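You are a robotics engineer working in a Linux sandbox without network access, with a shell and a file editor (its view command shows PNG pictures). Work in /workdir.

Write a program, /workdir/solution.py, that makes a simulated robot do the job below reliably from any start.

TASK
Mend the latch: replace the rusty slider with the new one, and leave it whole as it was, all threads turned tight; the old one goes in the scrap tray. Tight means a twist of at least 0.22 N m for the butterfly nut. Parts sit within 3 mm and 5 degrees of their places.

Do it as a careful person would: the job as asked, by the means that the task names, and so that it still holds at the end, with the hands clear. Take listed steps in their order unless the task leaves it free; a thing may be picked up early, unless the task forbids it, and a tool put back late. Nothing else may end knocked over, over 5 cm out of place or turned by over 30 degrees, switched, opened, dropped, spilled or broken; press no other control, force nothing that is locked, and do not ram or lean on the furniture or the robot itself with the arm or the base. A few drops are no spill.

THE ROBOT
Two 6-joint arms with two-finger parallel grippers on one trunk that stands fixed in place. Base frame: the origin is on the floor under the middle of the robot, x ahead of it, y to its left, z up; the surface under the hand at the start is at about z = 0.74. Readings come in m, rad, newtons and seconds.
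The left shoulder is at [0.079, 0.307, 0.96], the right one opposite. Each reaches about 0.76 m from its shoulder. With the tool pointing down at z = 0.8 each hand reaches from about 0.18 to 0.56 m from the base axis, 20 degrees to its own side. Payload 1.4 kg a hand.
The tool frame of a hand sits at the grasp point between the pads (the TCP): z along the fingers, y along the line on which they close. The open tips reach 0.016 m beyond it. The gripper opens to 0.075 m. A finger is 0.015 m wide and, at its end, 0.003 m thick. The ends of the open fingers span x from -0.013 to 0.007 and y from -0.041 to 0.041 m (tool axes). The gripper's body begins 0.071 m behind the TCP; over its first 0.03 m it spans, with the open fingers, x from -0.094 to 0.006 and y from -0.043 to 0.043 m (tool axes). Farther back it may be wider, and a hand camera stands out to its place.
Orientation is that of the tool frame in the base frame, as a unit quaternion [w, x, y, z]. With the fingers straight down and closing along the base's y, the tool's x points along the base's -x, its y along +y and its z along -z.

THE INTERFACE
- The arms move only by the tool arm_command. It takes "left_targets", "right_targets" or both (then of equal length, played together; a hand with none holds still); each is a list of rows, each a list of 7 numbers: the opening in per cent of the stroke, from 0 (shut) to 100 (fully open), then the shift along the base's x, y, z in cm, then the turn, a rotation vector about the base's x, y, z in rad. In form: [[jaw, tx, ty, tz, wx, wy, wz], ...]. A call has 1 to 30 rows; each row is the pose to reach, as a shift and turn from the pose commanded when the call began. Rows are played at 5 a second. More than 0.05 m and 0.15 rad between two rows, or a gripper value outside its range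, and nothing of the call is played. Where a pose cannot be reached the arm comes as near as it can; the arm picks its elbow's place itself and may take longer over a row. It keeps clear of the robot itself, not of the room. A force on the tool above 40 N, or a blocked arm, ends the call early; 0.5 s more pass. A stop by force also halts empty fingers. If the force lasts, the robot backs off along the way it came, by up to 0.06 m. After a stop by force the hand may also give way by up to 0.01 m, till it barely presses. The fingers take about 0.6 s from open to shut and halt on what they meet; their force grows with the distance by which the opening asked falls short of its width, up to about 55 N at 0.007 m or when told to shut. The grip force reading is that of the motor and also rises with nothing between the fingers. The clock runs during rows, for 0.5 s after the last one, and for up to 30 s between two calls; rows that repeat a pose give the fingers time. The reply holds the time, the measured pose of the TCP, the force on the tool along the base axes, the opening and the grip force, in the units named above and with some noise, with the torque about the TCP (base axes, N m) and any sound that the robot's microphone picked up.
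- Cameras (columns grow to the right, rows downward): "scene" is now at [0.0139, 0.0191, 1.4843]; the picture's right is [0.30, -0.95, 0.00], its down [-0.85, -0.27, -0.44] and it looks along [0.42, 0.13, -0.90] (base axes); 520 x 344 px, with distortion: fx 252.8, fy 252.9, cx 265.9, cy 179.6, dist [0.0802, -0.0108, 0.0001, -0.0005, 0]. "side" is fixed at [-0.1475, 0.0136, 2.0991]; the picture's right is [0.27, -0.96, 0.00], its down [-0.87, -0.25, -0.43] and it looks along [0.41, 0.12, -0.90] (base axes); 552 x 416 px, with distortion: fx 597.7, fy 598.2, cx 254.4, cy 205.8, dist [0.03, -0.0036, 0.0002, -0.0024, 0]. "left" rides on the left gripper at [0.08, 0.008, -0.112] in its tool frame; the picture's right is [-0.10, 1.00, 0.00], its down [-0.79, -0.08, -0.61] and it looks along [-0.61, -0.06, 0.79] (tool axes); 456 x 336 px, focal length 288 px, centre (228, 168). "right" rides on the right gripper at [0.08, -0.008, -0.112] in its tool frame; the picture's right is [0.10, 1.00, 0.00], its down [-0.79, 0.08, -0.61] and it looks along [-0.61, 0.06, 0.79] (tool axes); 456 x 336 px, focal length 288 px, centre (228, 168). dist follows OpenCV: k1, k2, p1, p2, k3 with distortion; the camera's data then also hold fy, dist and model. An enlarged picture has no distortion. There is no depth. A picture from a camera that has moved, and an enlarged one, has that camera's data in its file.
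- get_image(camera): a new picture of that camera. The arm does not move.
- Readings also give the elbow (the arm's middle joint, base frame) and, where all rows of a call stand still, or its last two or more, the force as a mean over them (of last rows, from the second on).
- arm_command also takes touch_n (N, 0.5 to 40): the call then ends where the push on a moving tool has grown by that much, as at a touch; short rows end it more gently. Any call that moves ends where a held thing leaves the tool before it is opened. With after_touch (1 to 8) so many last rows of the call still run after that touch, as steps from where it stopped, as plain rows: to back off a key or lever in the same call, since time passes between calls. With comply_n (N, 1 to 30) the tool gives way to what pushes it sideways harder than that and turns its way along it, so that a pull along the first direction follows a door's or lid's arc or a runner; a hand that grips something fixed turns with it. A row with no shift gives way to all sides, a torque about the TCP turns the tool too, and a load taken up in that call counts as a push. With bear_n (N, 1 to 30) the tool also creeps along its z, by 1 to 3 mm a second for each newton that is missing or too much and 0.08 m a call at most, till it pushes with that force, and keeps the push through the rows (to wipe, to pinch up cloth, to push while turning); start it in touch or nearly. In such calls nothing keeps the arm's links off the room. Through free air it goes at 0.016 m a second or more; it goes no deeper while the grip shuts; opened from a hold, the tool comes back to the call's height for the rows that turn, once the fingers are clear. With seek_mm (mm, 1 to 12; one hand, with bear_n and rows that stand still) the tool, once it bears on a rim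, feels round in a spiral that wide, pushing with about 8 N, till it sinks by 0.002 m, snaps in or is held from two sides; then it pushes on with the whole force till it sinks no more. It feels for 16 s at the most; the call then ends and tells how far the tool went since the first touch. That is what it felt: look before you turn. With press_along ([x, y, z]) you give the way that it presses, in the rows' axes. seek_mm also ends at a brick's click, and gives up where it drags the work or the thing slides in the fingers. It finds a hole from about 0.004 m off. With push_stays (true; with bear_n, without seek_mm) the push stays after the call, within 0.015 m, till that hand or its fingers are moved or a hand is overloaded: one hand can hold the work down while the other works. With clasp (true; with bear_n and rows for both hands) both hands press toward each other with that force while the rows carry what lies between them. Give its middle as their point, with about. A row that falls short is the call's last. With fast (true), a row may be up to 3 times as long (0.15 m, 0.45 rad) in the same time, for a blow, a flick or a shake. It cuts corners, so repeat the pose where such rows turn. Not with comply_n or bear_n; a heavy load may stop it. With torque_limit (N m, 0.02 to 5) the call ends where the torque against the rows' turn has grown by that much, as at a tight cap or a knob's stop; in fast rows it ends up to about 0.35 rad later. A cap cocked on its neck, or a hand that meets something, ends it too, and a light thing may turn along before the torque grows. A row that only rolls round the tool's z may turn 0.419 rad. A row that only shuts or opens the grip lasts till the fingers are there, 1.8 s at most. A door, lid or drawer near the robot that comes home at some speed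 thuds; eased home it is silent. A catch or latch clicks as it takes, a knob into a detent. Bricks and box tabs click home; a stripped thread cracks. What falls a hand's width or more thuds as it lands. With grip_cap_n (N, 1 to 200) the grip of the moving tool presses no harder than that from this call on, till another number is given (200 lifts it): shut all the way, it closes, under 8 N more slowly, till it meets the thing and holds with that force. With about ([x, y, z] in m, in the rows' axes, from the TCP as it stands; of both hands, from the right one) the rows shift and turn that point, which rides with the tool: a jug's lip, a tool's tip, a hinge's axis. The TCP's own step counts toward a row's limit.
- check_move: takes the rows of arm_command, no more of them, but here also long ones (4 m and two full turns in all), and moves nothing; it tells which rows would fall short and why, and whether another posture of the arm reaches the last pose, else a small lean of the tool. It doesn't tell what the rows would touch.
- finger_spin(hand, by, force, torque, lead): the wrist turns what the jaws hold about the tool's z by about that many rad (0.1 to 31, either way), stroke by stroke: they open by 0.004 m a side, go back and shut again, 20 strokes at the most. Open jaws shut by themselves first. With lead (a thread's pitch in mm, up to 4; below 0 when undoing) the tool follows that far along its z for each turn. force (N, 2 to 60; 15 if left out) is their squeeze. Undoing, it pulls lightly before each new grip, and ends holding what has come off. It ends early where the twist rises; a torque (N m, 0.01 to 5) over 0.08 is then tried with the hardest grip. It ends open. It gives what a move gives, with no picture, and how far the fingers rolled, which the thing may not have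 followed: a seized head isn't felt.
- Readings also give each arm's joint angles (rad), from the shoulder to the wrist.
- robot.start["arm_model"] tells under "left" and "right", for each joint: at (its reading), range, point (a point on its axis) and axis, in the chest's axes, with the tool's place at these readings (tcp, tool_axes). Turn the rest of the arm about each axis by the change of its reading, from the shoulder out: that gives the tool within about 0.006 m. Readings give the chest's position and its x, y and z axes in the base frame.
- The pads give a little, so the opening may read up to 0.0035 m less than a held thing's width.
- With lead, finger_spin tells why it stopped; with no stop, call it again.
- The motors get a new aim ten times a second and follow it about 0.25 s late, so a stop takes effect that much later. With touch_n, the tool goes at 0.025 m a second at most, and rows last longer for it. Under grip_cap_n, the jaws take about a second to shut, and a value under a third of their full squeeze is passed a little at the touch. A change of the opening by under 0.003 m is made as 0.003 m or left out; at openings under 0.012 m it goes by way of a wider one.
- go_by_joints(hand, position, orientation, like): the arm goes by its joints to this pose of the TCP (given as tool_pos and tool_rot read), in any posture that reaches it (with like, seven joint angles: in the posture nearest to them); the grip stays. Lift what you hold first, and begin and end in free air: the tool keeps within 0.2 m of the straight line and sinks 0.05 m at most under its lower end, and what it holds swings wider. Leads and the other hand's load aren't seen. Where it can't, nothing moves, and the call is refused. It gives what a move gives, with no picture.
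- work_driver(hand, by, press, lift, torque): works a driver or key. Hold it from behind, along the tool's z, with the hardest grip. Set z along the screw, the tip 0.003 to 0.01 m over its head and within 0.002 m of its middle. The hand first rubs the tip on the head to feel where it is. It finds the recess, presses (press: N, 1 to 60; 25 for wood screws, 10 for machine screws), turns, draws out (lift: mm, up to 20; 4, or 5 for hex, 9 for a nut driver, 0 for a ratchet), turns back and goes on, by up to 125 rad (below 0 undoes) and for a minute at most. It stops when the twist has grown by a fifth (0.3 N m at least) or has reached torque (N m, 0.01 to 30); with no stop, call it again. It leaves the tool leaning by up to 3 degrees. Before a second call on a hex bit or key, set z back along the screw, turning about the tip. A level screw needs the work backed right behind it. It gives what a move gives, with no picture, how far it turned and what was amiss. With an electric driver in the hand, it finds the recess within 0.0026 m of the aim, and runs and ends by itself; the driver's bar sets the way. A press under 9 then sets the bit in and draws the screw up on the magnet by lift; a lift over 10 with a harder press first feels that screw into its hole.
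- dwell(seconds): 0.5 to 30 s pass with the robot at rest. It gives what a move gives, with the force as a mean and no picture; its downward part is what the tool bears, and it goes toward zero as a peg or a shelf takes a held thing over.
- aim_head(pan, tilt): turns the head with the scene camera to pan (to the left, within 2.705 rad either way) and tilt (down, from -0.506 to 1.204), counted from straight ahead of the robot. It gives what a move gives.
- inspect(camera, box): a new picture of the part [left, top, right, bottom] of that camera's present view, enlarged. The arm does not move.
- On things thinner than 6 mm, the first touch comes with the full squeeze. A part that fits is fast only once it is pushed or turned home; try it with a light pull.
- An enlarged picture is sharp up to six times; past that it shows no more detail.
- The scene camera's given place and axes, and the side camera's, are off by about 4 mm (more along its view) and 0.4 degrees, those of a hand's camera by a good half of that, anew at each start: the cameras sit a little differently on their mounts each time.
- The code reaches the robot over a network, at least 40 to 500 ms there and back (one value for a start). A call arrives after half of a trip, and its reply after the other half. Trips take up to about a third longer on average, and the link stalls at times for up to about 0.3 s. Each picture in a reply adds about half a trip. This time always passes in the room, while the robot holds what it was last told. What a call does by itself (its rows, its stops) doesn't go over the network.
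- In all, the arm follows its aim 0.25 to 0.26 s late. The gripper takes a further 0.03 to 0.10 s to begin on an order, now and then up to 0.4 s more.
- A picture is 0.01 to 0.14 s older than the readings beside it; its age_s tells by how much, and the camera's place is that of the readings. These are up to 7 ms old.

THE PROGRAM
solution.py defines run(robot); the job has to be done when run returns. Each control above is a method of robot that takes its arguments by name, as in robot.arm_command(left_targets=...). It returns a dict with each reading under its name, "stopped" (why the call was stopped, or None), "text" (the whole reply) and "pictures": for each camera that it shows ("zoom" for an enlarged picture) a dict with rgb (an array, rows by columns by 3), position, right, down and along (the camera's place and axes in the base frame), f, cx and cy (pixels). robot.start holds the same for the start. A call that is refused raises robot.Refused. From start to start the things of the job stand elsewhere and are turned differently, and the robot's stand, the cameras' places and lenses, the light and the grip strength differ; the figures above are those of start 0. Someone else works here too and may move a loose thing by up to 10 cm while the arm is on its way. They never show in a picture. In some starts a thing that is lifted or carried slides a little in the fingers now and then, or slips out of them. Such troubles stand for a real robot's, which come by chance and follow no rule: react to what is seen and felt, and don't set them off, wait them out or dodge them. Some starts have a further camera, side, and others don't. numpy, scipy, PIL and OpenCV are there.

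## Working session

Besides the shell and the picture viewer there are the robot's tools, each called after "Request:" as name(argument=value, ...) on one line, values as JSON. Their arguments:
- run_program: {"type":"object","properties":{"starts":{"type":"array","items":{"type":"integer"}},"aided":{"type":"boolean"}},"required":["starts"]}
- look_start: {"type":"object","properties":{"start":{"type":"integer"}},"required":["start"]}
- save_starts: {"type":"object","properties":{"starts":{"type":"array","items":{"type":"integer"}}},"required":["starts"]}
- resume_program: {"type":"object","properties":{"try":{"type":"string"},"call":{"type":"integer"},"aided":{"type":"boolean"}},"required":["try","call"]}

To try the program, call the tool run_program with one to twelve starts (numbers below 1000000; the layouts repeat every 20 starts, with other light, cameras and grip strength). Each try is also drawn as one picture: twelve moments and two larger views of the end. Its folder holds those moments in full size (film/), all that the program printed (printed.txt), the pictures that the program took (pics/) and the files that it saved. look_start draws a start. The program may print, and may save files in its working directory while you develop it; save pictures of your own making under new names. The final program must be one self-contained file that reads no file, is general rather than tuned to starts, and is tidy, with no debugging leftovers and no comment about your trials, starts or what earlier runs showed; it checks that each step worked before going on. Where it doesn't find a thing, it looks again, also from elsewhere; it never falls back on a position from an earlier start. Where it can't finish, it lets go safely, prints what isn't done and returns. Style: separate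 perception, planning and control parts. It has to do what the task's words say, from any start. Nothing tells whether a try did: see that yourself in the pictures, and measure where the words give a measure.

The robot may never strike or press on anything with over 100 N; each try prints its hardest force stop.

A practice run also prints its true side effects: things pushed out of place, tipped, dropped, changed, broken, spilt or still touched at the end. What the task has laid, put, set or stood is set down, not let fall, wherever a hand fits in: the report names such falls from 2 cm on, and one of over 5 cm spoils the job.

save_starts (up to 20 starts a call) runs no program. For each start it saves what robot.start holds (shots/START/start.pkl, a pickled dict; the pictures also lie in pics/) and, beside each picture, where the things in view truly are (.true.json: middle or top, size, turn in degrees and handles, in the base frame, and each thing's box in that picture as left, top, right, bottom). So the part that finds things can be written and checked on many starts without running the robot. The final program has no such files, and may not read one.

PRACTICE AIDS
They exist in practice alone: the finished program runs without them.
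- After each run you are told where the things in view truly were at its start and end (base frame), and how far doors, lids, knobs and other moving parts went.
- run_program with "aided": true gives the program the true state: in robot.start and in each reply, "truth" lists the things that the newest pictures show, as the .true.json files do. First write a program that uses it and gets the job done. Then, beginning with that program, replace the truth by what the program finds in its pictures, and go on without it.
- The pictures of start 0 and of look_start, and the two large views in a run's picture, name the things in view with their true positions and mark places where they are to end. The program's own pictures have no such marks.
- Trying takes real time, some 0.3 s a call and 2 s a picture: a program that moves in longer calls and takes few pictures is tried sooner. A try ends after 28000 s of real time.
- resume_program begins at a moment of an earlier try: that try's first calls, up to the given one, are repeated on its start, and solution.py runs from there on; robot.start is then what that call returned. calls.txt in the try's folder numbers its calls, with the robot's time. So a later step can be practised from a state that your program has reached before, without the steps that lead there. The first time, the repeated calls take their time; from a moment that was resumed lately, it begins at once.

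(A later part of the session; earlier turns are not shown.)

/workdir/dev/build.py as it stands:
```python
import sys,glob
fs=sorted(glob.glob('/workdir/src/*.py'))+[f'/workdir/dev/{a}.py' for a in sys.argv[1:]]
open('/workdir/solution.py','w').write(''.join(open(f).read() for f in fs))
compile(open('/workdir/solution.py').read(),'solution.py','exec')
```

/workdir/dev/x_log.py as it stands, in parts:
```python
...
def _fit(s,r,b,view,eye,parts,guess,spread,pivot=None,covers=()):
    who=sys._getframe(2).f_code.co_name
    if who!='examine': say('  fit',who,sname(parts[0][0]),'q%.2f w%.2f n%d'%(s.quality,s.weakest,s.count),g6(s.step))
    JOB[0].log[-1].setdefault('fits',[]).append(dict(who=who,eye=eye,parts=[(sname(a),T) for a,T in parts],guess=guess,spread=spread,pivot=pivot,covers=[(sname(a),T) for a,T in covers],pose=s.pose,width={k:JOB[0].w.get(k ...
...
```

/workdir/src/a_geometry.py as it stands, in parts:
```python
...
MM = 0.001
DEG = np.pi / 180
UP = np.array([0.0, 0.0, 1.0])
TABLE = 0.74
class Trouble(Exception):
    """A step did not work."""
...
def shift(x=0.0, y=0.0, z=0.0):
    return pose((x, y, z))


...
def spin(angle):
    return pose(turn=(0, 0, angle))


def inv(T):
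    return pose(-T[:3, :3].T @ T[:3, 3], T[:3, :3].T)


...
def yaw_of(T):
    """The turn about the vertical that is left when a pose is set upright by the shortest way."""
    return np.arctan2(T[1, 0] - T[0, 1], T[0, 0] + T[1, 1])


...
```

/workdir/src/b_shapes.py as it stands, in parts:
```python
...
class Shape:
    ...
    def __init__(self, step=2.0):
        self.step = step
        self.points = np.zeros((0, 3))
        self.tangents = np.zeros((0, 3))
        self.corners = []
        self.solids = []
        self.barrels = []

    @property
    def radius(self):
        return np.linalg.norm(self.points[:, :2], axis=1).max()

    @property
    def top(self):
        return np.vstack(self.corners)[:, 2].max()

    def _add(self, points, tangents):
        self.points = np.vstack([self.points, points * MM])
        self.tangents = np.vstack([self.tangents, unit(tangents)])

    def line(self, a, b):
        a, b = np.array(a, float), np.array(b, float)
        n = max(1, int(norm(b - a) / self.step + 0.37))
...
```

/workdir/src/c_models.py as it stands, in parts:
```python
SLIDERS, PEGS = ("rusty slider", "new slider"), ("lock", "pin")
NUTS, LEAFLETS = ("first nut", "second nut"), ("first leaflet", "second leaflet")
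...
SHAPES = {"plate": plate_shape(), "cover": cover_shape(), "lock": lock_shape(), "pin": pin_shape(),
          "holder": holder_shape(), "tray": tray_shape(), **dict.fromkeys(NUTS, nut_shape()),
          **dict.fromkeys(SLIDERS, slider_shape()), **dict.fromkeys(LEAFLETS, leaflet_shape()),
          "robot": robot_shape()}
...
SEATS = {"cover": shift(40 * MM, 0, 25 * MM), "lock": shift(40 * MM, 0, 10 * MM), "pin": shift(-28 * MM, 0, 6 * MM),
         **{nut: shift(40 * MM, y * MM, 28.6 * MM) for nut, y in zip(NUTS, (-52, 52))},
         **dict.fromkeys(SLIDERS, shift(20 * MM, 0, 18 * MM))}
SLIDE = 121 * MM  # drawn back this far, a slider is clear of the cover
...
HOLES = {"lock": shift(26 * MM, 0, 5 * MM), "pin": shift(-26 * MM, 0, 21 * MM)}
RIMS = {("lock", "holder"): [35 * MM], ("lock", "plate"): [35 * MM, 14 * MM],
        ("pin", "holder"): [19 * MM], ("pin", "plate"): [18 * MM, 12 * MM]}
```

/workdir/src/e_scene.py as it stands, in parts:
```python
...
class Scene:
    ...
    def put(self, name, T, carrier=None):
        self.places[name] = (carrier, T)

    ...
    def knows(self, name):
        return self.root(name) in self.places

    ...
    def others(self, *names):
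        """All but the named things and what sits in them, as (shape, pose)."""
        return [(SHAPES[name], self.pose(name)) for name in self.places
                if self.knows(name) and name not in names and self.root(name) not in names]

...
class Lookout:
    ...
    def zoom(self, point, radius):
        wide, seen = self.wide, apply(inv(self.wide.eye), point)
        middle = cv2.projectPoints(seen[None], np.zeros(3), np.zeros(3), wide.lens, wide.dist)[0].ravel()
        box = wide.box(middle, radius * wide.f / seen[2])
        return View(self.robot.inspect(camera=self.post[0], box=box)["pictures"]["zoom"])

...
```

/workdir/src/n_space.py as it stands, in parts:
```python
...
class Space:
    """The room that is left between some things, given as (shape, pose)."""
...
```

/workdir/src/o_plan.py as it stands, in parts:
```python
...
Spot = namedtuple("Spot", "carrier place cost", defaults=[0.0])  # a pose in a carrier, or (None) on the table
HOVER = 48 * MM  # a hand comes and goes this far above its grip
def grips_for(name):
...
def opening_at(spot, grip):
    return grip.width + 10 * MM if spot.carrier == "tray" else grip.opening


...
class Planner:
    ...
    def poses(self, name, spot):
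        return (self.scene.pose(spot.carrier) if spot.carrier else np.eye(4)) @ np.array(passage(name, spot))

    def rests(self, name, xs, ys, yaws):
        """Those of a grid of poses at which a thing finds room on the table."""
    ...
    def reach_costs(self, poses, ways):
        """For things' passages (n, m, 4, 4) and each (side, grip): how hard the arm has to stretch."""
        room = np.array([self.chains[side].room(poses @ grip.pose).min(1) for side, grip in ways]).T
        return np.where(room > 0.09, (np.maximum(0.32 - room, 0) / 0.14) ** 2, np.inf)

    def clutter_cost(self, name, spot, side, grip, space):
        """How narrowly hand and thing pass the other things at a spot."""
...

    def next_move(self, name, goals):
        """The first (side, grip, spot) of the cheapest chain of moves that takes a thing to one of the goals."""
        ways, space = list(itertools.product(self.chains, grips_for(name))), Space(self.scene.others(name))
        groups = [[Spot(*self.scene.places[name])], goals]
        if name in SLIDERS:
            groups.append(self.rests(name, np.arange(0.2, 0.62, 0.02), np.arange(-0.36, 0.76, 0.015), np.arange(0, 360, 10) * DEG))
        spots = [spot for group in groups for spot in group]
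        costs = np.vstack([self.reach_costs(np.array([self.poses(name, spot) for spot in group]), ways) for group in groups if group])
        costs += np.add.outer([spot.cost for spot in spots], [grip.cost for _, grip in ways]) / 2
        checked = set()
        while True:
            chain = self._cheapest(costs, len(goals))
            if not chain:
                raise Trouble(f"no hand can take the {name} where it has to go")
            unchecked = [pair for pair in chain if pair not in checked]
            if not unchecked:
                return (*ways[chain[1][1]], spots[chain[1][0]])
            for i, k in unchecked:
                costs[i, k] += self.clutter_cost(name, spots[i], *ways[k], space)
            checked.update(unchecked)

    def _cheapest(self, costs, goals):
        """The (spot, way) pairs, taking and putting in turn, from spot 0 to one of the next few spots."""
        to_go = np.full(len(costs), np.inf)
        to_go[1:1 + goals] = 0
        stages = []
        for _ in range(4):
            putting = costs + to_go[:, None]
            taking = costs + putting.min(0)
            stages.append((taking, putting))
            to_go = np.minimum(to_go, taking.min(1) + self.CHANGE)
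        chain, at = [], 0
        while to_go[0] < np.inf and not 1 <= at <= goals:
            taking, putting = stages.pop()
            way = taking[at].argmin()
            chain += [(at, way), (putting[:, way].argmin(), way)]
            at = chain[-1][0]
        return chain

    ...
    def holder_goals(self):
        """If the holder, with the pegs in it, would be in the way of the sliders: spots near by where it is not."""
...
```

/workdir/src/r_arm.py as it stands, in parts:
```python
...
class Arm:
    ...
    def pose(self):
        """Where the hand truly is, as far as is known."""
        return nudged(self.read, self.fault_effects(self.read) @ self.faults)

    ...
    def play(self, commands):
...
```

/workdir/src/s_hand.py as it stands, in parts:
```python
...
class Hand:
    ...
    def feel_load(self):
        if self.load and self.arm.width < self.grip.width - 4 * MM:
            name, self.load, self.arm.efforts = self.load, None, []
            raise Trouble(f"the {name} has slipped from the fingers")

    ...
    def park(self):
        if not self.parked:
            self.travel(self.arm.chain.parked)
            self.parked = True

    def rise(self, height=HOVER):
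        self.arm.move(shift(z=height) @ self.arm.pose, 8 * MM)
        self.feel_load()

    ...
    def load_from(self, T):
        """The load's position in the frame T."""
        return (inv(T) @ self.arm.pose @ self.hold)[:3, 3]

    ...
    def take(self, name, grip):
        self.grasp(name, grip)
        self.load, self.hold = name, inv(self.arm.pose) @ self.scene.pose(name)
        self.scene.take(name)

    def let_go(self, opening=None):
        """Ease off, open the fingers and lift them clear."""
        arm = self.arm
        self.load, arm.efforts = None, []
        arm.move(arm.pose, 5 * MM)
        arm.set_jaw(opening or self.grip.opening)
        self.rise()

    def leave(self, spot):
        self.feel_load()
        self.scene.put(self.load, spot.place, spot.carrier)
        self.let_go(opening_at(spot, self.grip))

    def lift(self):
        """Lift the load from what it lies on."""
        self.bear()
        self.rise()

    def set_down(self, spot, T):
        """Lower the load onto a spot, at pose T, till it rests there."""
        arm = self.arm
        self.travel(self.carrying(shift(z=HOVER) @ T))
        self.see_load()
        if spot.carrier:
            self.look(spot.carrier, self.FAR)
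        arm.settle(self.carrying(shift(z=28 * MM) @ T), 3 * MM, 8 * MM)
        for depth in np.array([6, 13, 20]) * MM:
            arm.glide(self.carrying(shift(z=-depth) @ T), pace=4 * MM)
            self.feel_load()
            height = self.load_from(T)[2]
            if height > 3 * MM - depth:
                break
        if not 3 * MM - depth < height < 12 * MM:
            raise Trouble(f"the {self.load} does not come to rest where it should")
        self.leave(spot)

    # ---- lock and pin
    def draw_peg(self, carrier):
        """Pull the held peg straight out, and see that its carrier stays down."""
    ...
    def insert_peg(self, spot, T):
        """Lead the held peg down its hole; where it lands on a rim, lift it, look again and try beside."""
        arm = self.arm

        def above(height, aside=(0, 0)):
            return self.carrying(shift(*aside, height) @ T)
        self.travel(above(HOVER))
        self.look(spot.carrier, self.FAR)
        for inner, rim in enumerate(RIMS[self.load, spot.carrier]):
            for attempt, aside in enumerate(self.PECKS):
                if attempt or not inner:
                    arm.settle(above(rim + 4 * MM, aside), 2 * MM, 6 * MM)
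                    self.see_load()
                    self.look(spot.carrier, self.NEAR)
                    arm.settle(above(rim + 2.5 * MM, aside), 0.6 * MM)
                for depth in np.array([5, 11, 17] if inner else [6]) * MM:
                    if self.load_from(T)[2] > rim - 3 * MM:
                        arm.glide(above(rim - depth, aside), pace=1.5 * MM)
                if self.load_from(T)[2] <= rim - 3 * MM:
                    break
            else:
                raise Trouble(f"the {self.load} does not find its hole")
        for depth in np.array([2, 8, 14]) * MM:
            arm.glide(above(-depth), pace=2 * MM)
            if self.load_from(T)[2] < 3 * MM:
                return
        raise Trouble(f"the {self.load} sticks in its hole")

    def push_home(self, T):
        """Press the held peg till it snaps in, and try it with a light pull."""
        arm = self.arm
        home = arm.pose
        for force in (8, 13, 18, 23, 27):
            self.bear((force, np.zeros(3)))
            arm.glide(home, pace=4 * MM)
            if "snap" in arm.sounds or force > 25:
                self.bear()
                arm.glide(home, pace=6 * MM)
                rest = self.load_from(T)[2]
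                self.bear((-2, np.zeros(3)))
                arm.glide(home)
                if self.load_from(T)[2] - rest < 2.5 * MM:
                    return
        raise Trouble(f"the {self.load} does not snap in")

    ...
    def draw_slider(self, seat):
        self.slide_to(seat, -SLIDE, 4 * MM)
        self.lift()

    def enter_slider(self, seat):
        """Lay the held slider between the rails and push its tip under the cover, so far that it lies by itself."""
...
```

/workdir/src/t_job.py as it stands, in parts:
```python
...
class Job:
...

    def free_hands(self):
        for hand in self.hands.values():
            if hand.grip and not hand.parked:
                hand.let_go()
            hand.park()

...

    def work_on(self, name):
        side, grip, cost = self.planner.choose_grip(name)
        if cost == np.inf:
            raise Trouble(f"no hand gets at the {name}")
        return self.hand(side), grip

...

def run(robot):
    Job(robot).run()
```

```bash
cd /workdir
cut -c1-150 runs/020_start31/trace.txt | sed 's/  */ /g'
```

```text
1 0s fit calibrate None q0.80 w0.79 n199 [-2.8 -0.6 0.4][0.0 -0.0 -0.0]
2 0s fit calibrate None q0.81 w0.79 n200 [1.4 -0.9 1.8][0.0 -0.0 -0.0]
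2 0s FREE_HANDS
3 5s travel left [98 517 990] off [-2.0 -5.0 -0.1][-0.8 0.6 -0.7] trim [0.0 0.0 0.0][0.0 0.0 0.0]
5 14s travel right [98 -517 990] off [-0.1 -2.6 -0.9][0.0 0.4 -0.2] trim [0.0 0.0 0.0][0.0 0.0 0.0]
5 14s SURVEY
14 16s fit <genexpr> plate q0.61 w0.59 n2277 [3.6 2.7 -8.6][0.1 0.3 -1.4]
14 16s fit <genexpr> plate q0.43 w0.35 n2285 [3.5 2.8 -8.5][0.0 0.2 -1.4]
14 16s examine plate 0.61 [351 345 740] [-0 -0 -91]
15 16s fit <genexpr> tray q0.64 w0.44 n498 [1.3 -1.9 -7.8][-0.2 -0.6 -1.4]
15 16s fit <genexpr> tray q0.64 w0.44 n498 [1.3 -1.9 -7.8][-0.2 -0.6 -1.4]
15 16s examine tray 0.64 [367 -52 740] [0 0 3]
16 16s fit <genexpr> first leaflet q0.67 w0.61 n410 [1.8 2.1 -4.7][-0.2 0.7 0.0]
16 16s fit <genexpr> first leaflet q0.53 w0.09 n232 [-4.1 -2.1 4.6][0.0 0.1 0.3]
16 16s examine first leaflet 0.67 [651 66 740] [-0 -0 -180]
17 16s fit <genexpr> first leaflet q0.76 w0.71 n320 [-2.6 -3.7 -4.3][0.1 -0.1 2.8]
17 16s fit <genexpr> first leaflet q0.25 w0.19 n414 [-2.1 -2.7 -6.6][-0.1 -0.3 2.6]
17 16s examine second leaflet 0.76 [609 582 740] [0 0 -1]
18 16s fit <genexpr> holder q0.75 w0.72 n345 [2.1 4.9 -7.5][0.1 0.1 0.3]
18 16s fit <genexpr> holder q0.65 w0.64 n345 [2.2 5.1 -7.8][0.1 0.1 0.3]
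18 16s examine holder 0.75 [430 631 740] [0 0 0]
19 16s fit <genexpr> rusty slider q0.78 w0.58 n505 [3.3 0.5 -6.9][-0.0 0.2 1.6]
19 16s fit <genexpr> rusty slider q0.58 w0.19 n494 [-0.8 -0.0 -3.8][-0.0 0.0 1.6]
19 16s examine new slider 0.78 [360 72 740] [-0 -0 -174]
19 16s MOVE lock left w24/15/-20 holder [26 0 5] 30
21 43s travel left [351 302 837] off [-4.4 1.8 0.4][0.3 0.6 0.5] trim [0.0 0.0 0.0][0.0 0.0 0.0]
22 43s fit locate plate q0.66 w0.59 n1089 [9.5 -4.6 -1.6][-0.8 -1.1 -2.2]
23 48s settle z65 off [-1.1 0.0 -1.4][0.1 0.3 0.3] F [-2 -1 0] w40.0 
24 48s fit locate plate q0.62 w0.55 n1095 [0.0 0.6 0.2][-0.0 -0.0 0.2]
25 53s grasp z49 off [-0.5 -0.2 0.0][0.1 0.1 -0.1] F [-0 1 0] w40.0 
27 60s !! arm_command ['heard: pop']
27 60s draw_peg z61 off [0.0 0.2 -1.4][0.0 -0.0 -0.1] F [-1 -0 -2] w22.9 heard: pop
29 67s draw_peg z94 off [-2.9 -0.4 -1.0][-0.1 0.5 0.1] F [0 -0 -1] w22.9 
30 67s fit in_fingers lock q0.62 w0.59 n257 [1.2 0.4 -1.3][-0.1 -1.5 0.0]
31 67s fit locate plate q0.67 w0.61 n881 [-0.1 -0.2 -0.2][0.0 -0.0 0.0]
32 74s travel left [456 632 833] off [0.4 -3.3 5.5][-0.7 -0.1 -0.8] trim [0.6 -0.0 0.7][-0.1 -0.1 -0.2]
33 74s fit locate holder q0.65 w0.62 n162 [-2.0 7.0 4.1][1.2 -0.1 0.4]
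34 79s settle z84 off [-1.1 -2.2 -3.2][-0.4 0.5 -0.1] F [6 5 -0] w22.9 
35 82s settle z84 off [-1.1 -1.2 -2.7][-0.4 0.2 -0.1] F [2 1 -0] w22.9 
36 86s settle z84 off [-0.3 -0.6 0.0][-0.1 0.1 -0.1] F [5 4 -1] w22.9 
37 86s fit in_fingers lock q0.58 w0.50 n257 [0.4 -0.0 -0.7][0.1 0.2 -0.0]
38 86s fit locate holder q0.70 w0.65 n162 [1.5 -1.8 0.5][0.1 -0.0 -0.2]
39 90s settle z83 off [-0.8 0.5 1.5][-0.0 0.1 0.0] F [0 0 -1] w22.9 
40 94s settle z83 off [-0.8 1.0 0.0][-0.1 -0.0 0.1] F [-3 -3 -2] w22.9 
41 97s settle z83 off [0.3 -0.9 -0.9][-0.1 0.2 -0.1] F [1 0 -1] w22.9 
42 100s settle z83 off [0.2 0.8 1.1][0.2 -0.2 0.2] F [-0 -2 -2] w22.9 
43 105s insert_peg z74 off [-0.3 -0.9 -1.7][-0.3 0.1 0.1] F [-1 -2 -2] w22.9 
45 112s insert_peg z43 off [0.9 0.1 2.6][0.4 -0.5 0.2] F [-4 -3 -1] w22.9 
48 117s MOVED [('lock', [0.462, 0.631, 0.809], 31.0, 2)]
48 117s MOVE pin left w15/105/0 holder [-26 0 21] -165
49 121s travel left [352 373 818] off [3.5 4.6 1.0][0.5 -0.5 0.0] trim [2.9 2.4 4.5][0.7 -0.8 -0.0]
50 121s fit locate plate q0.62 w0.60 n1342 [-2.0 -3.8 -1.8][-0.4 0.6 -0.3]
51 126s settle z48 off [1.8 2.4 3.8][0.6 -0.5 -0.1] F [-1 0 0] w31.9 
52 130s settle z48 off [0.3 -0.2 0.5][0.2 -0.2 0.1] F [0 -0 -1] w31.9 
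53 130s fit locate plate q0.61 w0.58 n1247 [-0.4 0.9 0.0][-0.0 -0.0 0.1]
54 135s grasp z29 off [0.1 -0.2 0.5][-0.1 -0.2 -0.1] F [-1 0 -1] w31.9 
56 142s draw_peg z42 off [-1.0 -0.4 -9.4][-0.0 0.1 0.2] F [0 -0 -5] w13.9 
57 146s !! arm_command ['heard: pop']
57 146s draw_peg z52 off [-0.1 -0.1 0.5][-0.1 -0.0 0.0] F [-4 -1 0] w13.9 heard: pop
58 150s draw_peg z58 off [0.1 0.3 0.2][-0.0 -0.0 -0.1] F [-1 -1 -0] w13.9 
59 150s fit in_fingers pin q0.45 w0.37 n68 [-0.2 0.2 0.2][0.0 -0.6 -0.0]
60 150s fit locate plate q0.62 w0.60 n1260 [0.1 0.6 -0.4][-0.0 -0.0 0.2]
61 157s travel left [404 631 833] off [2.8 0.1 9.9][0.6 -0.8 0.2] trim [1.4 0.5 1.2][0.1 -0.3 -0.0]
62 157s fit locate holder q0.71 w0.69 n409 [-2.1 2.3 3.4][-0.4 0.6 -0.8]
63 162s settle z68 off [-0.5 -1.1 -1.8][-0.1 0.1 0.0] F [-1 -0 0] w13.9 
64 165s settle z68 off [0.6 0.7 2.4][0.1 -0.2 -0.1] F [-0 -1 -0] w13.9 
65 165s fit in_fingers pin q0.59 w0.46 n68 [-0.4 0.0 0.5][0.2 -0.7 0.0]
66 165s fit locate holder q0.69 w0.66 n409 [0.4 -1.1 0.8][-0.1 -0.0 -0.1]
67 170s settle z66 off [0.3 -0.3 -0.4][-0.1 -0.2 0.1] F [-2 -0 -1] w13.9 
68 174s insert_peg z57 off [0.2 0.3 -1.0][-0.2 0.1 0.2] F [0 1 0] w13.9 
69 179s insert_peg z42 off [0.2 1.5 2.8][0.3 0.0 0.2] F [-1 0 2] w13.9 
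72 185s MOVED [('pin', [0.413, 0.631, 0.805], -165.0, 1)]
72 185s MOVE rusty slider left w6/90/-20 tray [-5 -1 4] -172
73 189s travel left [356 427 817] off [-1.3 -0.2 -1.6][-0.6 0.5 -0.4] trim [1.0 0.6 0.4][0.1 -0.1 -0.0]
74 189s fit locate plate q0.66 w0.64 n1101 [2.8 -3.3 -2.0][0.4 -0.6 0.8]
75 194s settle z56 off [-0.4 0.8 -0.2][-0.0 0.0 -0.1] F [0 0 1] w26.0 
76 194s fit locate plate q0.65 w0.63 n990 [-0.3 0.5 -0.4][-0.1 0.1 0.0]
76 194s fit measure rusty slider q0.66 w0.58 n261 [-0.0 -0.1 -0.0][-0.0 -0.0 0.0]
77 200s grasp z29 off [-0.1 -0.6 0.0][0.0 0.0 -0.1] F [-1 0 -0] w26.0 
79 206s slide z29 off [-0.1 -1.9 -0.1][-0.0 0.3 -0.2] F [-0 -1 2] w6.8 
80 211s slide z29 off [-0.3 -3.0 0.5][-0.3 0.5 -0.5] F [2 -1 2] w6.8 
81 216s slide z29 off [-0.6 -3.2 0.6][-0.1 0.4 -0.3] F [-1 -2 2] w6.8 
82 221s slide z29 off [-1.4 -2.3 -0.1][-0.2 0.4 -0.1] F [-2 -1 2] w6.8 
85 233s travel left [463 -36 803] off [4.0 0.2 11.6][-0.2 -0.8 0.9] trim [1.2 0.2 0.5][0.1 -0.1 -0.0]
86 233s fit in_fingers rusty slider q0.70 w0.60 n306 [-0.2 0.5 -1.9][0.7 -2.3 -0.0]
87 233s fit locate tray q0.67 w0.54 n130 [1.2 -5.6 2.5][-0.1 0.2 0.0]
88 238s settle z44 off [1.2 0.6 -1.3][0.1 0.0 0.3] F [4 -4 -3] w6.8 
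89 243s set_down z10 off [1.2 -4.3 9.4][-1.1 0.0 0.3] F [7 -6 0] w6.8 
92 249s MOVED [('rusty slider', [0.375, -0.053, 0.81], -168.0, 3)]
92 249s MOVE new slider left w6/90/0 plate [20 0 18] 0
93 252s travel left [462 83 798] off [0.1 -3.8 7.4][-0.7 -0.4 0.2] trim [0.6 -0.1 1.1][0.1 -0.1 -0.2]
94 252s fit locate rusty slider q0.58 w0.40 n417 [-3.7 1.1 -4.9][0.0 1.2 0.2]
95 257s settle z38 off [-0.6 0.9 0.1][0.1 0.3 -0.0] F [-7 5 -0] w25.7 
96 257s fit locate rusty slider q0.58 w0.33 n402 [-2.1 -1.6 1.1][-0.2 0.1 -0.2]
97 262s grasp z10 off [1.0 -0.6 1.9][0.0 -0.5 -0.1] F [5 -3 -1] w25.7 
98 266s settle z10 off [0.9 -0.7 2.4][0.2 -0.5 -0.0] F [-1 0 -0] w25.7 
99 269s settle z10 off [1.1 -1.1 1.5][-0.5 -0.2 -0.1] F [4 -3 0] w25.7 
100 273s settle z10 off [0.3 0.5 1.1][-0.0 0.0 -0.0] F [-1 0 0] w25.7 
104 285s travel left [356 549 817] off [1.9 0.8 5.8][0.7 -0.5 -0.7] trim [-0.6 0.3 -2.1][0.1 0.1 -0.1]
105 285s fit in_fingers rusty slider q0.62 w0.45 n300 [-0.5 0.6 0.2][-0.3 -0.9 -0.2]
106 285s fit locate plate q0.57 w0.43 n492 [-1.6 10.1 0.8][0.6 -0.3 -0.2]
107 291s settle z41 off [-1.5 -0.4 -3.6][0.1 0.2 -0.0] F [0 0 -2] w6.8 
108 294s settle z41 off [0.8 1.1 0.1][0.1 -0.1 -0.0] F [3 3 -4] w6.8 
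109 294s fit in_fingers rusty slider q0.69 w0.51 n299 [-0.3 0.2 0.5][-0.0 -0.3 -0.1]
110 294s fit locate plate q0.43 w0.41 n466 [0.4 -0.7 1.1][0.1 0.1 0.1]
111 299s settle z37 off [-1.4 -1.1 -1.8][-0.2 0.2 0.1] F [-2 -2 -4] w6.8 
112 303s settle z37 off [0.4 0.9 1.1][0.1 -0.1 0.2] F [0 -0 -3] w6.8 
113 306s settle z37 off [0.3 0.6 1.3][0.1 -0.0 -0.1] F [-2 -1 -3] w6.8 
115 315s enter_slider z27 off [-0.1 -0.4 1.3][-0.0 -0.0 -0.1] F [-2 -1 -1] w6.8 
116 320s slide z29 off [1.2 2.3 -1.7][0.5 -0.2 -0.3] F [0 0 -1] w6.8 
117 324s slide z29 off [0.5 0.5 -2.1][0.3 -0.1 -0.3] F [-2 -0 -1] w6.8 
120 330s MOVED [('new slider', [0.362, 0.445, 0.786], -92.0, 1)]
120 330s SEAT_SLIDER
121 332s travel left [355 493 816] off [0.4 -1.4 -2.7][-0.0 0.7 -0.1] trim [1.0 0.3 0.9][0.1 -0.1 -0.1]
122 332s fit locate plate q0.61 w0.46 n1057 [-0.9 1.6 0.6][0.7 -0.3 0.0]
123 337s settle z56 off [0.1 -0.2 0.1][-0.0 0.1 -0.1] F [1 1 -0] w25.7 
124 337s fit locate plate q0.58 w0.44 n987 [0.4 -0.4 -0.4][0.1 0.0 0.0]
124 337s fit measure rusty slider q0.60 w0.37 n356 [1.3 0.1 -0.0][-0.0 -0.0 0.1]
125 342s grasp z28 off [-0.2 -1.6 0.2][-0.2 0.1 -0.1] F [-3 -2 0] w25.7 
126 346s settle z28 off [0.2 0.8 -0.2][0.4 -0.0 0.1] F [4 2 -1] w25.7 
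128 352s slide z28 off [-0.0 0.3 -0.5][-0.1 -0.1 0.1] F [0 0 1] w6.8 
129 357s slide z28 off [-0.4 -0.3 -0.8][-0.2 -0.1 -0.1] F [-3 -1 1] w6.8 
130 357s fit locate plate q0.62 w0.54 n606 [-0.6 0.2 -0.3][0.1 0.2 -0.2]
131 362s slide z28 off [0.8 0.5 -0.6][-0.2 -0.1 0.0] F [0 -0 1] w6.8 
132 365s slide z28 off [0.4 -0.3 -0.6][-0.1 -0.0 0.0] F [-2 -1 -1] w6.8 
133 369s slide z28 off [0.3 0.0 -0.5][-0.3 -0.2 0.3] F [2 1 -0] w6.8 
137 374s fit locate plate q0.62 w0.60 n1158 [-0.6 -1.2 0.3][-0.2 0.0 0.2]
137 374s fit measure rusty slider q0.59 w0.53 n237 [0.7 -0.1 -0.0][-0.0 -0.0 -0.0]
137 374s MOVE pin left w15/105/0 plate [-28 0 6] 0
138 379s travel left [404 631 832] off [2.2 0.5 6.0][0.9 -1.0 0.1] trim [0.8 0.0 1.0][-0.1 -0.1 -0.1]
139 379s fit locate holder q0.66 w0.63 n481 [-1.3 2.7 1.1][-0.9 0.5 -0.6]
140 383s settle z63 off [0.6 -0.7 0.7][-0.1 -0.1 -0.0] F [-4 -1 -0] w31.6 
141 383s fit locate holder q0.66 w0.61 n462 [0.2 -0.7 0.8][0.0 -0.0 -0.1]
142 388s grasp z44 off [-0.5 -0.2 -0.2][-0.1 0.2 -0.2] F [1 1 -0] w31.6 
144 395s draw_peg z57 off [-0.9 -1.2 -2.1][-0.2 0.3 -0.0] F [-1 -0 -1] w14.3 
145 400s draw_peg z74 off [0.3 -0.0 0.6][-0.1 0.1 -0.0] F [-1 -1 -0] w14.3 
146 400s fit in_fingers pin q0.57 w0.37 n71 [-1.6 0.1 0.7][0.0 -0.5 0.0]
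147 400s fit locate holder q0.68 w0.63 n412 [-0.4 -0.1 0.7][0.0 0.1 0.2]
148 406s travel left [353 373 817] off [1.7 1.6 6.1][-0.2 -0.5 -0.5] trim [0.5 0.3 0.7][-0.0 -0.1 -0.1]
149 406s fit locate plate q0.62 w0.59 n1399 [2.6 -3.1 -4.9][0.3 -0.8 0.2]
150 412s settle z51 off [-0.9 0.3 -0.2][-0.0 0.4 0.0] F [-2 -0 -0] w14.3 
151 412s fit in_fingers pin q0.49 w0.41 n72 [-0.0 0.0 0.0][-0.1 -0.1 -0.0]
152 412s fit locate plate q0.61 w0.59 n1232 [-0.1 0.5 0.5][-0.0 -0.1 0.2]
153 417s settle z49 off [0.3 0.4 0.0][-0.1 -0.1 0.2] F [1 1 -0] w14.3 
154 421s insert_peg z41 off [-0.3 0.3 1.6][-0.0 -0.0 -0.0] F [-3 -0 1] w14.3 
155 425s insert_peg z36 off [0.1 -0.5 5.2][-0.0 0.1 -0.4] F [-3 -1 2] w14.3 
156 429s insert_peg z30 off [0.3 -0.1 5.5][-0.0 -0.2 -0.3] F [2 0 2] w14.3 
157 433s insert_peg z27 off [0.4 0.1 7.6][0.1 -0.2 -0.3] F [-1 -1 4] w14.3 
158 437s insert_peg z21 off [-0.1 0.1 12.1][0.1 -0.3 -0.2] F [-4 -2 6] w14.3 
159 441s insert_peg z15 off [0.1 0.1 17.4][0.1 -0.0 -0.3] F [-2 -0 9] w14.3 
159 441s TROUBLE the pin sticks in its hole
159 441s FREE_HANDS
163 452s travel left [98 517 990] off [1.1 0.9 -3.5][-0.5 0.1 -0.6] trim [0.8 0.0 0.8][0.0 -0.3 -0.2]
163 452s SURVEY
171 452s fit <genexpr> plate q0.62 w0.60 n2224 [3.6 2.8 -8.8][0.1 0.2 -1.4]
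171 452s fit <genexpr> plate q0.45 w0.35 n2198 [3.4 2.7 -8.4][-0.0 0.3 -1.4]
171 452s examine plate 0.62 [351 345 740] [-0 -0 -91]
172 452s fit <genexpr> tray q0.47 w0.44 n959 [2.9 -2.6 -3.7][-0.1 0.2 -1.1]
172 452s fit <genexpr> tray q0.38 w0.31 n967 [-2.7 -2.0 4.8][0.1 -0.2 -1.1]
172 452s examine tray 0.47 [370 -57 740] [0 0 3]
173 452s fit <genexpr> tray q0.27 w0.19 n969 [2.9 1.3 -1.9][-0.0 0.0 -1.1]
173 452s fit <genexpr> tray q0.26 w0.17 n963 [2.8 1.6 -0.7][-0.0 -0.0 -1.0]
173 452s examine tray 0.27 [323 -66 740] [-0 -0 -177]
174 452s fit <genexpr> tray q0.22 w0.15 n984 [-2.4 2.2 2.1][0.0 -0.2 -1.4]
174 452s fit <genexpr> tray q0.16 w0.12 n973 [-1.0 1.6 1.2][-0.0 -0.2 -0.6]
174 452s examine tray 0.22 [547 489 740] [-0 -0 -91]
175 452s fit <genexpr> tray q0.19 w0.17 n953 [1.0 -3.1 -1.9][0.0 0.1 2.6]
175 452s fit <genexpr> tray q0.17 w0.15 n961 [0.8 -2.7 -1.0][0.0 0.1 2.6]
175 452s examine tray 0.19 [369 -27 740] [0 0 3]
176 452s fit <genexpr> first leaflet q0.67 w0.61 n410 [1.8 2.1 -4.7][-0.1 0.7 0.1]
176 452s fit <genexpr> first leaflet q0.53 w0.09 n233 [-4.1 -2.3 4.5][0.0 0.1 0.3]
176 452s examine first leaflet 0.67 [651 66 740] [-0 -0 -180]
177 452s fit <genexpr> first leaflet q0.76 w0.71 n320 [-2.6 -3.7 -4.3][0.1 -0.1 2.8]
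177 452s fit <genexpr> first leaflet q0.29 w0.21 n414 [-0.4 -5.1 -2.0][-0.2 -0.4 2.7]
177 452s examine second leaflet 0.76 [609 582 740] [0 0 -1]
178 452s fit <genexpr> holder q0.61 w0.58 n452 [1.9 4.9 -4.5][-0.0 0.1 -0.2]
178 452s fit <genexpr> holder q0.47 w0.46 n456 [3.2 6.9 -7.2][0.1 0.1 -0.4]
178 452s examine holder 0.61 [427 629 740] [0 0 -0]
```

```bash
cd /workdir/dev && python3 - <<'E'
p='/workdir/src/s_hand.py';s=open(p).read()
s=s.replace("if self.load_from(T)[2] < 3 * MM:\n                return","if self.load_from(T)[2] < 6 * MM:\n                return")
s=s.replace("for depth in np.array([2, 8, 14]) * MM:","for depth in np.array([3, 9, 15]) * MM:")
s=s.replace("        home = arm.pose\n","        home = shift(z=-self.load_from(T)[2]) @ arm.pose\n")
s=s.replace('''    def leave(self, spot):
        self.feel_load()
        self.scene.put(self.load, spot.place, spot.carrier)
        self.let_go(opening_at(spot, self.grip))
''','''    def leave(self, spot):
        self.feel_load()
        self.scene.put(self.load, spot.place, spot.carrier)
        self.let_go(opening_at(spot, self.grip))

    def break_off(self):
        """Get into free air after a trouble; a load that sits in rails or in a hole is left there."""
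        self.arm.play([self.arm.command])
        if self.load and self.arm.width < self.grip.width - 4 * MM:
            self.load = None
        if not self.load:
            return self.let_go() if self.low else None
        for carrier, places in (("plate", SEATS), ("holder", HOLES)):
            if self.load in places and self.scene.knows(carrier):
                x, y, z = self.load_from(self.scene.pose(carrier) @ places[self.load])
                if self.load in SLIDERS and max(abs(y), abs(z)) < 4 * MM and x > 10 * MM - SLIDE:
                    return self.leave(Spot(carrier, places[self.load] @ shift(x)))
                if self.load in PEGS and np.hypot(x, y) < 4 * MM and z < RIMS[self.load, carrier][0] / 2:
                    return self.leave(Spot(carrier, places[self.load] @ shift(z=max(z, 0))))
        return self.lift() if self.low else None
''')
s=s.replace('''    def rise(self, height=HOVER):
        self.arm.move(shift(z=height) @ self.arm.pose, 8 * MM)
''','''    @property
    def low(self):
        return self.arm.pose[2, 3] < TABLE + 55 * MM or not (self.load or self.arm.jaw)

    def rise(self):
        self.arm.move(shift(z=HOVER) @ self.arm.pose, 8 * MM)
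''')
s=s.replace('''            raise Trouble(f"the {self.load} does not come to rest where it should")
        self.leave(spot)''','''            raise Trouble(f"the {self.load} does not come to rest where it should")
        off = inv(T) @ arm.pose @ self.hold
        self.leave(spot._replace(place=spot.place @ shift(*off[:2, 3]) @ spin(yaw_of(off))))''')
open(p,'w').write(s)

p='/workdir/src/o_plan.py';s=open(p).read()
a=s.index('    def next_move');b=s.index('    def _cheapest')
s=s[:a]+'''    def next_move(self, name, goals, held=None):
        """The first (side, grip, spot) of the cheapest chain of moves that takes a thing to one of the goals.

        held is the (side, grip) of a thing that is in a hand already."""
        ways, space = list(itertools.product(self.chains, grips_for(name))) + [held] * bool(held), Space(self.scene.others(name))
        groups = [goals[:1] if held else [Spot(*self.scene.places[name])], goals]
        if name in SLIDERS:
            groups.append(self.rests(name, np.arange(0.2, 0.62, 0.02), np.arange(-0.36, 0.76, 0.015), np.arange(0, 360, 10) * DEG))
        spots = [spot for group in groups for spot in group]
        costs = np.vstack([self.reach_costs(np.array([self.poses(name, spot) for spot in group]), ways) for group in groups if group])
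        costs += np.add.outer([spot.cost for spot in spots], [grip.cost for _, grip in ways]) / 2
        checked = set()
        if held:
            costs[0, :-1], costs[0, -1], checked = np.inf, 0, {(0, len(ways) - 1)}
        while True:
            chain = self._cheapest(costs, len(goals))
            if not chain:
                raise Trouble(f"no hand can take the {name} where it has to go")
            unchecked = [pair for pair in chain if pair not in checked]
            if not unchecked:
                return (*ways[chain[1][1]], spots[chain[1][0]])
            for i, k in unchecked:
                costs[i, k] += self.clutter_cost(name, spots[i], *ways[k], space)
            checked.update(unchecked)

'''+s[b:]
open(p,'w').write(s)

p='/workdir/src/t_job.py';s=open(p).read()
a=s.index('    def free_hands');b=s.index('    def work_on')
s=s[:a]+'''    def holding(self, name):
        return next((hand for hand in self.hands.values() if hand.load == name), None)

    def free_hands(self):
        for hand in self.hands.values():
            if not hand.parked:
                hand.break_off()
                hand.park()

    def survey(self):
        loose = [name for name in ("plate", "tray", *LEAFLETS, "holder", *SLIDERS)
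                 if not self.scene.carrier(name) and not self.holding(name)]
        missing = set(self.lookout.survey(loose)) - set(LEAFLETS)
        missing |= {peg for peg in PEGS if not self.scene.knows(peg) and not self.holding(peg)}
        if missing:
            raise Trouble(f"the {' and the '.join(sorted(missing))} cannot be found")

    def move(self, name, side, grip, spot):
        """Take a thing from where it is to a spot."""
        hand, source = self.hand(side), self.scene.carrier(name)
        if not hand.load:
            hand.take(name, grip)
            if name in PEGS:
                hand.draw_peg(source)
            elif source == "plate":
                hand.draw_slider(self.scene.pose("plate") @ SEATS[name])
            else:
                hand.lift()
        end = self.planner.poses(name, spot)[0]
        if name in PEGS:
            hand.insert_peg(spot, end)
            if spot.carrier == "plate":
                hand.push_home(end)
            hand.leave(spot)
        elif spot.carrier == "plate":
            hand.enter_slider(end)
        else:
            hand.set_down(spot, end)

    def bring(self, name, goals):
        """Take a thing to one of the goals, by way of the table where one grip does not serve."""
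        for _ in range(6):
            hand = self.holding(name)
            held = hand and (hand.arm.side, hand.grip._replace(pose=inv(hand.hold)))
            side, grip, spot = self.planner.next_move(name, goals, held)
            self.move(name, side, grip, spot)
            if any(spot is goal for goal in goals):
                return
        raise Trouble(f"the {name} gets no nearer to its place")

    def put_into(self, carrier, name):
        if self.scene.carrier(name) != carrier or name in PEGS and carrier == "plate":
            self.bring(name, self.planner.goals(name, carrier))

    def make_room(self):
        goals = self.planner.holder_goals()
        if goals:
            self.bring("holder", goals)

'''+s[b:]
import re
s=re.sub(r'self\.bring\("([a-z ]+)", "([a-z]+)"\)',r'self.put_into("\2", "\1")',s)
s=s.replace('''self.put_into("plate", "lock"))]''','''self.put_into("plate", "lock")),
                ("the last look", self.check)]''')
s=s.replace('''

def run(robot):''','''
    def check(self):
        self.free_hands()
        self.survey()
        for name in ("new slider", "pin", "lock", *NUTS, "rusty slider"):
            self.lookout.zoom(self.scene.pose(name)[:3, 3] + UP * 0.02, SHAPES[name].radius + 40 * MM)


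def run(robot):''')
open(p,'w').write(s)
E
sed -i "s/if who!='examine'/if who not in('examine','<genexpr>')/" x_log.py; python3 build.py x_base x_log
```

```text
(no output)
```

Request:
run_program(starts=[40,42,46,48,50,54], aided=true)

```text
start 40: the program ran to its end; ended at 1368 s after 459 calls; force stops 3, the hardest at 40 N; side effects: none; picture: runs/021_start40/film.png
truly, at the start (base frame, m): latch plate middle [0.374, 0.243, 0.759], turned -103.0 degrees; slider middle [0.419, -0.013, 0.757], turned 32.0 degrees; latch cover middle [0.365, 0.204, 0.775], turned -103.0 degrees; stop pin middle [0.38, 0.27, 0.765], turned -103.0 degrees; butterfly nut middle [0.314, 0.216, 0.78], turned -103.0 degrees; butterfly nut middle [0.416, 0.192, 0.78], turned -103.0 degrees; cylinder lock middle [0.365, 0.204, 0.776], turned -103.0 degrees; rusty slider middle [0.369, 0.224, 0.775], turned -103.0 degrees; scrap top [0.405, -0.169, 0.744], turned -93.0 degrees; scrap tray middle [0.405, -0.169, 0.752], turned -93.0 degrees; lock holder middle [0.44, 0.53, 0.76], turned -90.0 degrees; latch leaflet middle [0.618, 0.461, 0.873], turned -91.0 degrees; radio leaflet middle [0.659, -0.04, 0.873], turned 90.0 degrees
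truly, at the end (base frame, m): latch plate middle [0.374, 0.243, 0.759], turned -103.0 degrees; slider middle [0.369, 0.224, 0.775], turned -103.0 degrees; latch cover middle [0.365, 0.204, 0.775], turned -103.0 degrees; stop pin middle [0.38, 0.27, 0.765], turned -103.0 degrees; butterfly nut middle [0.314, 0.216, 0.78], turned -133.0 degrees; butterfly nut middle [0.416, 0.192, 0.78], turned -133.0 degrees; cylinder lock middle [0.365, 0.204, 0.776], turned -102.0 degrees; rusty slider middle [0.413, -0.171, 0.761], turned -3.0 degrees; scrap top [0.405, -0.169, 0.744], turned -93.0 degrees; lock holder middle [0.439, 0.527, 0.76], turned -92.0 degrees
Trouble in putting the rusty slider into the scrap tray: the left arm stopped: stopped in row 1 (left hand): the force on the tool passed its limit at 40 N (the readings are from after the stop); the commanded pose is now the measured one.
Trouble in putting the rusty slider into the scrap tray: the left arm stopped: stopped in row 1 (left hand): the force on the tool passed its limit at 40 N (the readings are from after the stop); the commanded pose is now the measured one.
Trouble in putting the rusty slider into the scrap tray: the left arm stopped: stopped in row 1 (left hand): the force on the tool passed its limit at 40 N (the readings are from after the stop); the commanded pose is now the measured one.
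The latch is mended.
real 1680s

start 42: the program ran to its end; ended at 745 s after 311 calls; force stops 0; side effects: none; picture: runs/021_start42/film.png
truly, at the start (base frame, m): latch plate middle [0.393, 0.186, 0.759], turned -82.0 degrees; slider middle [0.422, -0.077, 0.757], turned -165.0 degrees; latch cover middle [0.399, 0.146, 0.775], turned -82.0 degrees; stop pin middle [0.389, 0.213, 0.765], turned -82.0 degrees; butterfly nut middle [0.347, 0.138, 0.78], turned -82.0 degrees; butterfly nut middle [0.45, 0.154, 0.78], turned -82.0 degrees; cylinder lock middle [0.399, 0.146, 0.776], turned -82.0 degrees; rusty slider middle [0.396, 0.166, 0.775], turned -82.0 degrees; scrap top [0.367, -0.245, 0.744], turned -88.0 degrees; lock holder middle [0.44, 0.43, 0.76], turned -90.0 degrees; scrap tray middle [0.367, -0.245, 0.752], turned -88.0 degrees; latch leaflet middle [0.636, 0.298, 0.873], turned -90.0 degrees; radio leaflet middle [0.659, -0.14, 0.873], turned 90.0 degrees
truly, at the end (base frame, m): latch plate middle [0.393, 0.186, 0.759], turned -82.0 degrees; slider middle [0.396, 0.167, 0.775], turned -81.0 degrees; latch cover middle [0.399, 0.146, 0.775], turned -82.0 degrees; stop pin middle [0.389, 0.213, 0.765], turned -81.0 degrees; butterfly nut middle [0.347, 0.138, 0.78], turned -112.0 degrees; butterfly nut middle [0.45, 0.153, 0.78], turned -105.0 degrees; cylinder lock middle [0.399, 0.146, 0.776], turned -81.0 degrees; rusty slider middle [0.382, -0.242, 0.761], turned 1.0 degrees; scrap top [0.367, -0.245, 0.744], turned -88.0 degrees; lock holder middle [0.452, 0.431, 0.76], turned -90.0 degrees
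The latch is mended.
real 1023s

start 46: the program ran to its end; ended at 1057 s after 374 calls; force stops 0; side effects: none; picture: runs/021_start46/film.png
truly, at the start (base frame, m): latch plate middle [0.468, 0.21, 0.759], turned -101.0 degrees; slider middle [0.522, -0.048, 0.757], turned 25.0 degrees; latch cover middle [0.461, 0.171, 0.775], turned -101.0 degrees; stop pin middle [0.474, 0.238, 0.765], turned -101.0 degrees; butterfly nut middle [0.41, 0.181, 0.78], turned -101.0 degrees; butterfly nut middle [0.512, 0.161, 0.78], turned -101.0 degrees; cylinder lock middle [0.461, 0.171, 0.776], turned -101.0 degrees; rusty slider middle [0.465, 0.19, 0.775], turned -101.0 degrees; scrap top [0.492, -0.224, 0.744], turned -95.0 degrees; scrap tray middle [0.492, -0.224, 0.752], turned -95.0 degrees; lock holder middle [0.54, 0.48, 0.76], turned -90.0 degrees
truly, at the end (base frame, m): latch plate middle [0.468, 0.21, 0.759], turned -101.0 degrees; slider middle [0.464, 0.19, 0.775], turned -101.0 degrees; latch cover middle [0.461, 0.171, 0.775], turned -101.0 degrees; stop pin middle [0.474, 0.238, 0.765], turned -100.0 degrees; butterfly nut middle [0.41, 0.181, 0.78], turned -128.0 degrees; butterfly nut middle [0.512, 0.161, 0.78], turned -128.0 degrees; cylinder lock middle [0.461, 0.171, 0.776], turned -101.0 degrees; rusty slider middle [0.507, -0.223, 0.761], turned -5.0 degrees; scrap top [0.492, -0.224, 0.744], turned -95.0 degrees
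Trouble in putting the lock back: the lock does not come out.
The latch is mended.
real 1442s

start 48: the program ran to its end; ended at 1090 s after 410 calls; force stops 0; side effects: none; picture: runs/021_start48/film.png
truly, at the start (base frame, m): latch plate middle [0.466, 0.187, 0.759], turned -76.0 degrees; slider middle [0.469, -0.071, 0.757], turned -166.0 degrees; latch cover middle [0.475, 0.148, 0.775], turned -76.0 degrees; stop pin middle [0.459, 0.214, 0.765], turned -76.0 degrees; butterfly nut middle [0.425, 0.135, 0.78], turned -76.0 degrees; butterfly nut middle [0.526, 0.16, 0.78], turned -76.0 degrees; cylinder lock middle [0.475, 0.148, 0.776], turned -76.0 degrees; rusty slider middle [0.471, 0.167, 0.775], turned -76.0 degrees; scrap top [0.469, -0.212, 0.744], turned -86.0 degrees; scrap tray middle [0.469, -0.212, 0.752], turned -86.0 degrees
truly, at the end (base frame, m): latch plate middle [0.466, 0.187, 0.759], turned -76.0 degrees; slider middle [0.471, 0.167, 0.775], turned -76.0 degrees; latch cover middle [0.475, 0.148, 0.775], turned -76.0 degrees; stop pin middle [0.459, 0.214, 0.765], turned -76.0 degrees; butterfly nut middle [0.425, 0.135, 0.78], turned -100.0 degrees; butterfly nut middle [0.526, 0.161, 0.78], turned -100.0 degrees; cylinder lock middle [0.475, 0.148, 0.776], turned -75.0 degrees; rusty slider middle [0.479, -0.212, 0.761], turned 5.0 degrees; scrap top [0.469, -0.212, 0.744], turned -86.0 degrees
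Trouble in sliding the new slider to its place: the new slider does not come to its place.
Trouble in putting the lock back: the lock does not come out.
The latch is mended.
real 1487s

start 50: the program ran to its end; ended at 1133 s after 442 calls; force stops 0; side effects: none; picture: runs/021_start50/film.png
truly, at the start (base frame, m): latch plate middle [0.286, 0.288, 0.759], turned -106.0 degrees; slider middle [0.288, 0.045, 0.757], turned -22.0 degrees; latch cover middle [0.275, 0.249, 0.775], turned -106.0 degrees; stop pin middle [0.293, 0.315, 0.765], turned -106.0 degrees; butterfly nut middle [0.225, 0.263, 0.78], turned -106.0 degrees; butterfly nut middle [0.325, 0.235, 0.78], turned -106.0 degrees; cylinder lock middle [0.275, 0.249, 0.776], turned -106.0 degrees; rusty slider middle [0.28, 0.269, 0.775], turned -106.0 degrees; scrap top [0.295, -0.141, 0.744], turned -77.0 degrees; latch leaflet middle [0.541, 0.47, 0.873], turned -90.0 degrees; scrap tray middle [0.295, -0.141, 0.752], turned -77.0 degrees; lock holder middle [0.34, 0.58, 0.76], turned -90.0 degrees; radio leaflet middle [0.559, 0.01, 0.873], turned 90.0 degrees
truly, at the end (base frame, m): latch plate middle [0.286, 0.288, 0.759], turned -106.0 degrees; slider middle [0.28, 0.269, 0.775], turned -106.0 degrees; latch cover middle [0.275, 0.249, 0.775], turned -106.0 degrees; stop pin middle [0.293, 0.315, 0.765], turned -105.0 degrees; butterfly nut middle [0.225, 0.263, 0.78], turned -142.0 degrees; butterfly nut middle [0.325, 0.235, 0.78], turned -132.0 degrees; cylinder lock middle [0.275, 0.249, 0.776], turned -106.0 degrees; rusty slider middle [0.287, -0.148, 0.761], turned -167.0 degrees; scrap top [0.295, -0.141, 0.744], turned -77.0 degrees; lock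 holder middle [0.338, 0.58, 0.76], turned -90.0 degrees
Trouble in putting the new slider in: the new slider gets no nearer to its place.
The latch is mended.
real 1351s

start 54: the program ran to its end; ended at 760 s after 324 calls; force stops 0; side effects: none; picture: runs/021_start54/film.png
truly, at the start (base frame, m): latch plate middle [0.317, 0.307, 0.759], turned -108.0 degrees; slider middle [0.325, 0.075, 0.757], turned 6.0 degrees; latch cover middle [0.305, 0.269, 0.775], turned -108.0 degrees; stop pin middle [0.326, 0.333, 0.765], turned -108.0 degrees; butterfly nut middle [0.255, 0.285, 0.78], turned -108.0 degrees; butterfly nut middle [0.354, 0.252, 0.78], turned -108.0 degrees; cylinder lock middle [0.305, 0.269, 0.776], turned -108.0 degrees; rusty slider middle [0.311, 0.288, 0.775], turned -108.0 degrees; scrap top [0.359, -0.141, 0.744], turned -120.0 degrees; scrap tray middle [0.359, -0.141, 0.752], turned -120.0 degrees; lock holder middle [0.39, 0.53, 0.76], turned -90.0 degrees; latch leaflet middle [0.575, 0.419, 0.873], turned -90.0 degrees; radio leaflet middle [0.609, -0.04, 0.873], turned 90.0 degrees
truly, at the end (base frame, m): latch plate middle [0.317, 0.307, 0.759], turned -108.0 degrees; slider middle [0.311, 0.288, 0.775], turned -108.0 degrees; latch cover middle [0.305, 0.269, 0.775], turned -108.0 degrees; stop pin middle [0.326, 0.333, 0.765], turned -107.0 degrees; butterfly nut middle [0.255, 0.285, 0.78], turned -141.0 degrees; butterfly nut middle [0.354, 0.252, 0.78], turned -135.0 degrees; cylinder lock middle [0.305, 0.269, 0.776], turned -108.0 degrees; rusty slider middle [0.365, -0.146, 0.761], turned -37.0 degrees; scrap top [0.359, -0.141, 0.744], turned -120.0 degrees; lock holder middle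 [0.383, 0.57, 0.76], turned -90.0 degrees
The latch is mended.
real 1136s
```

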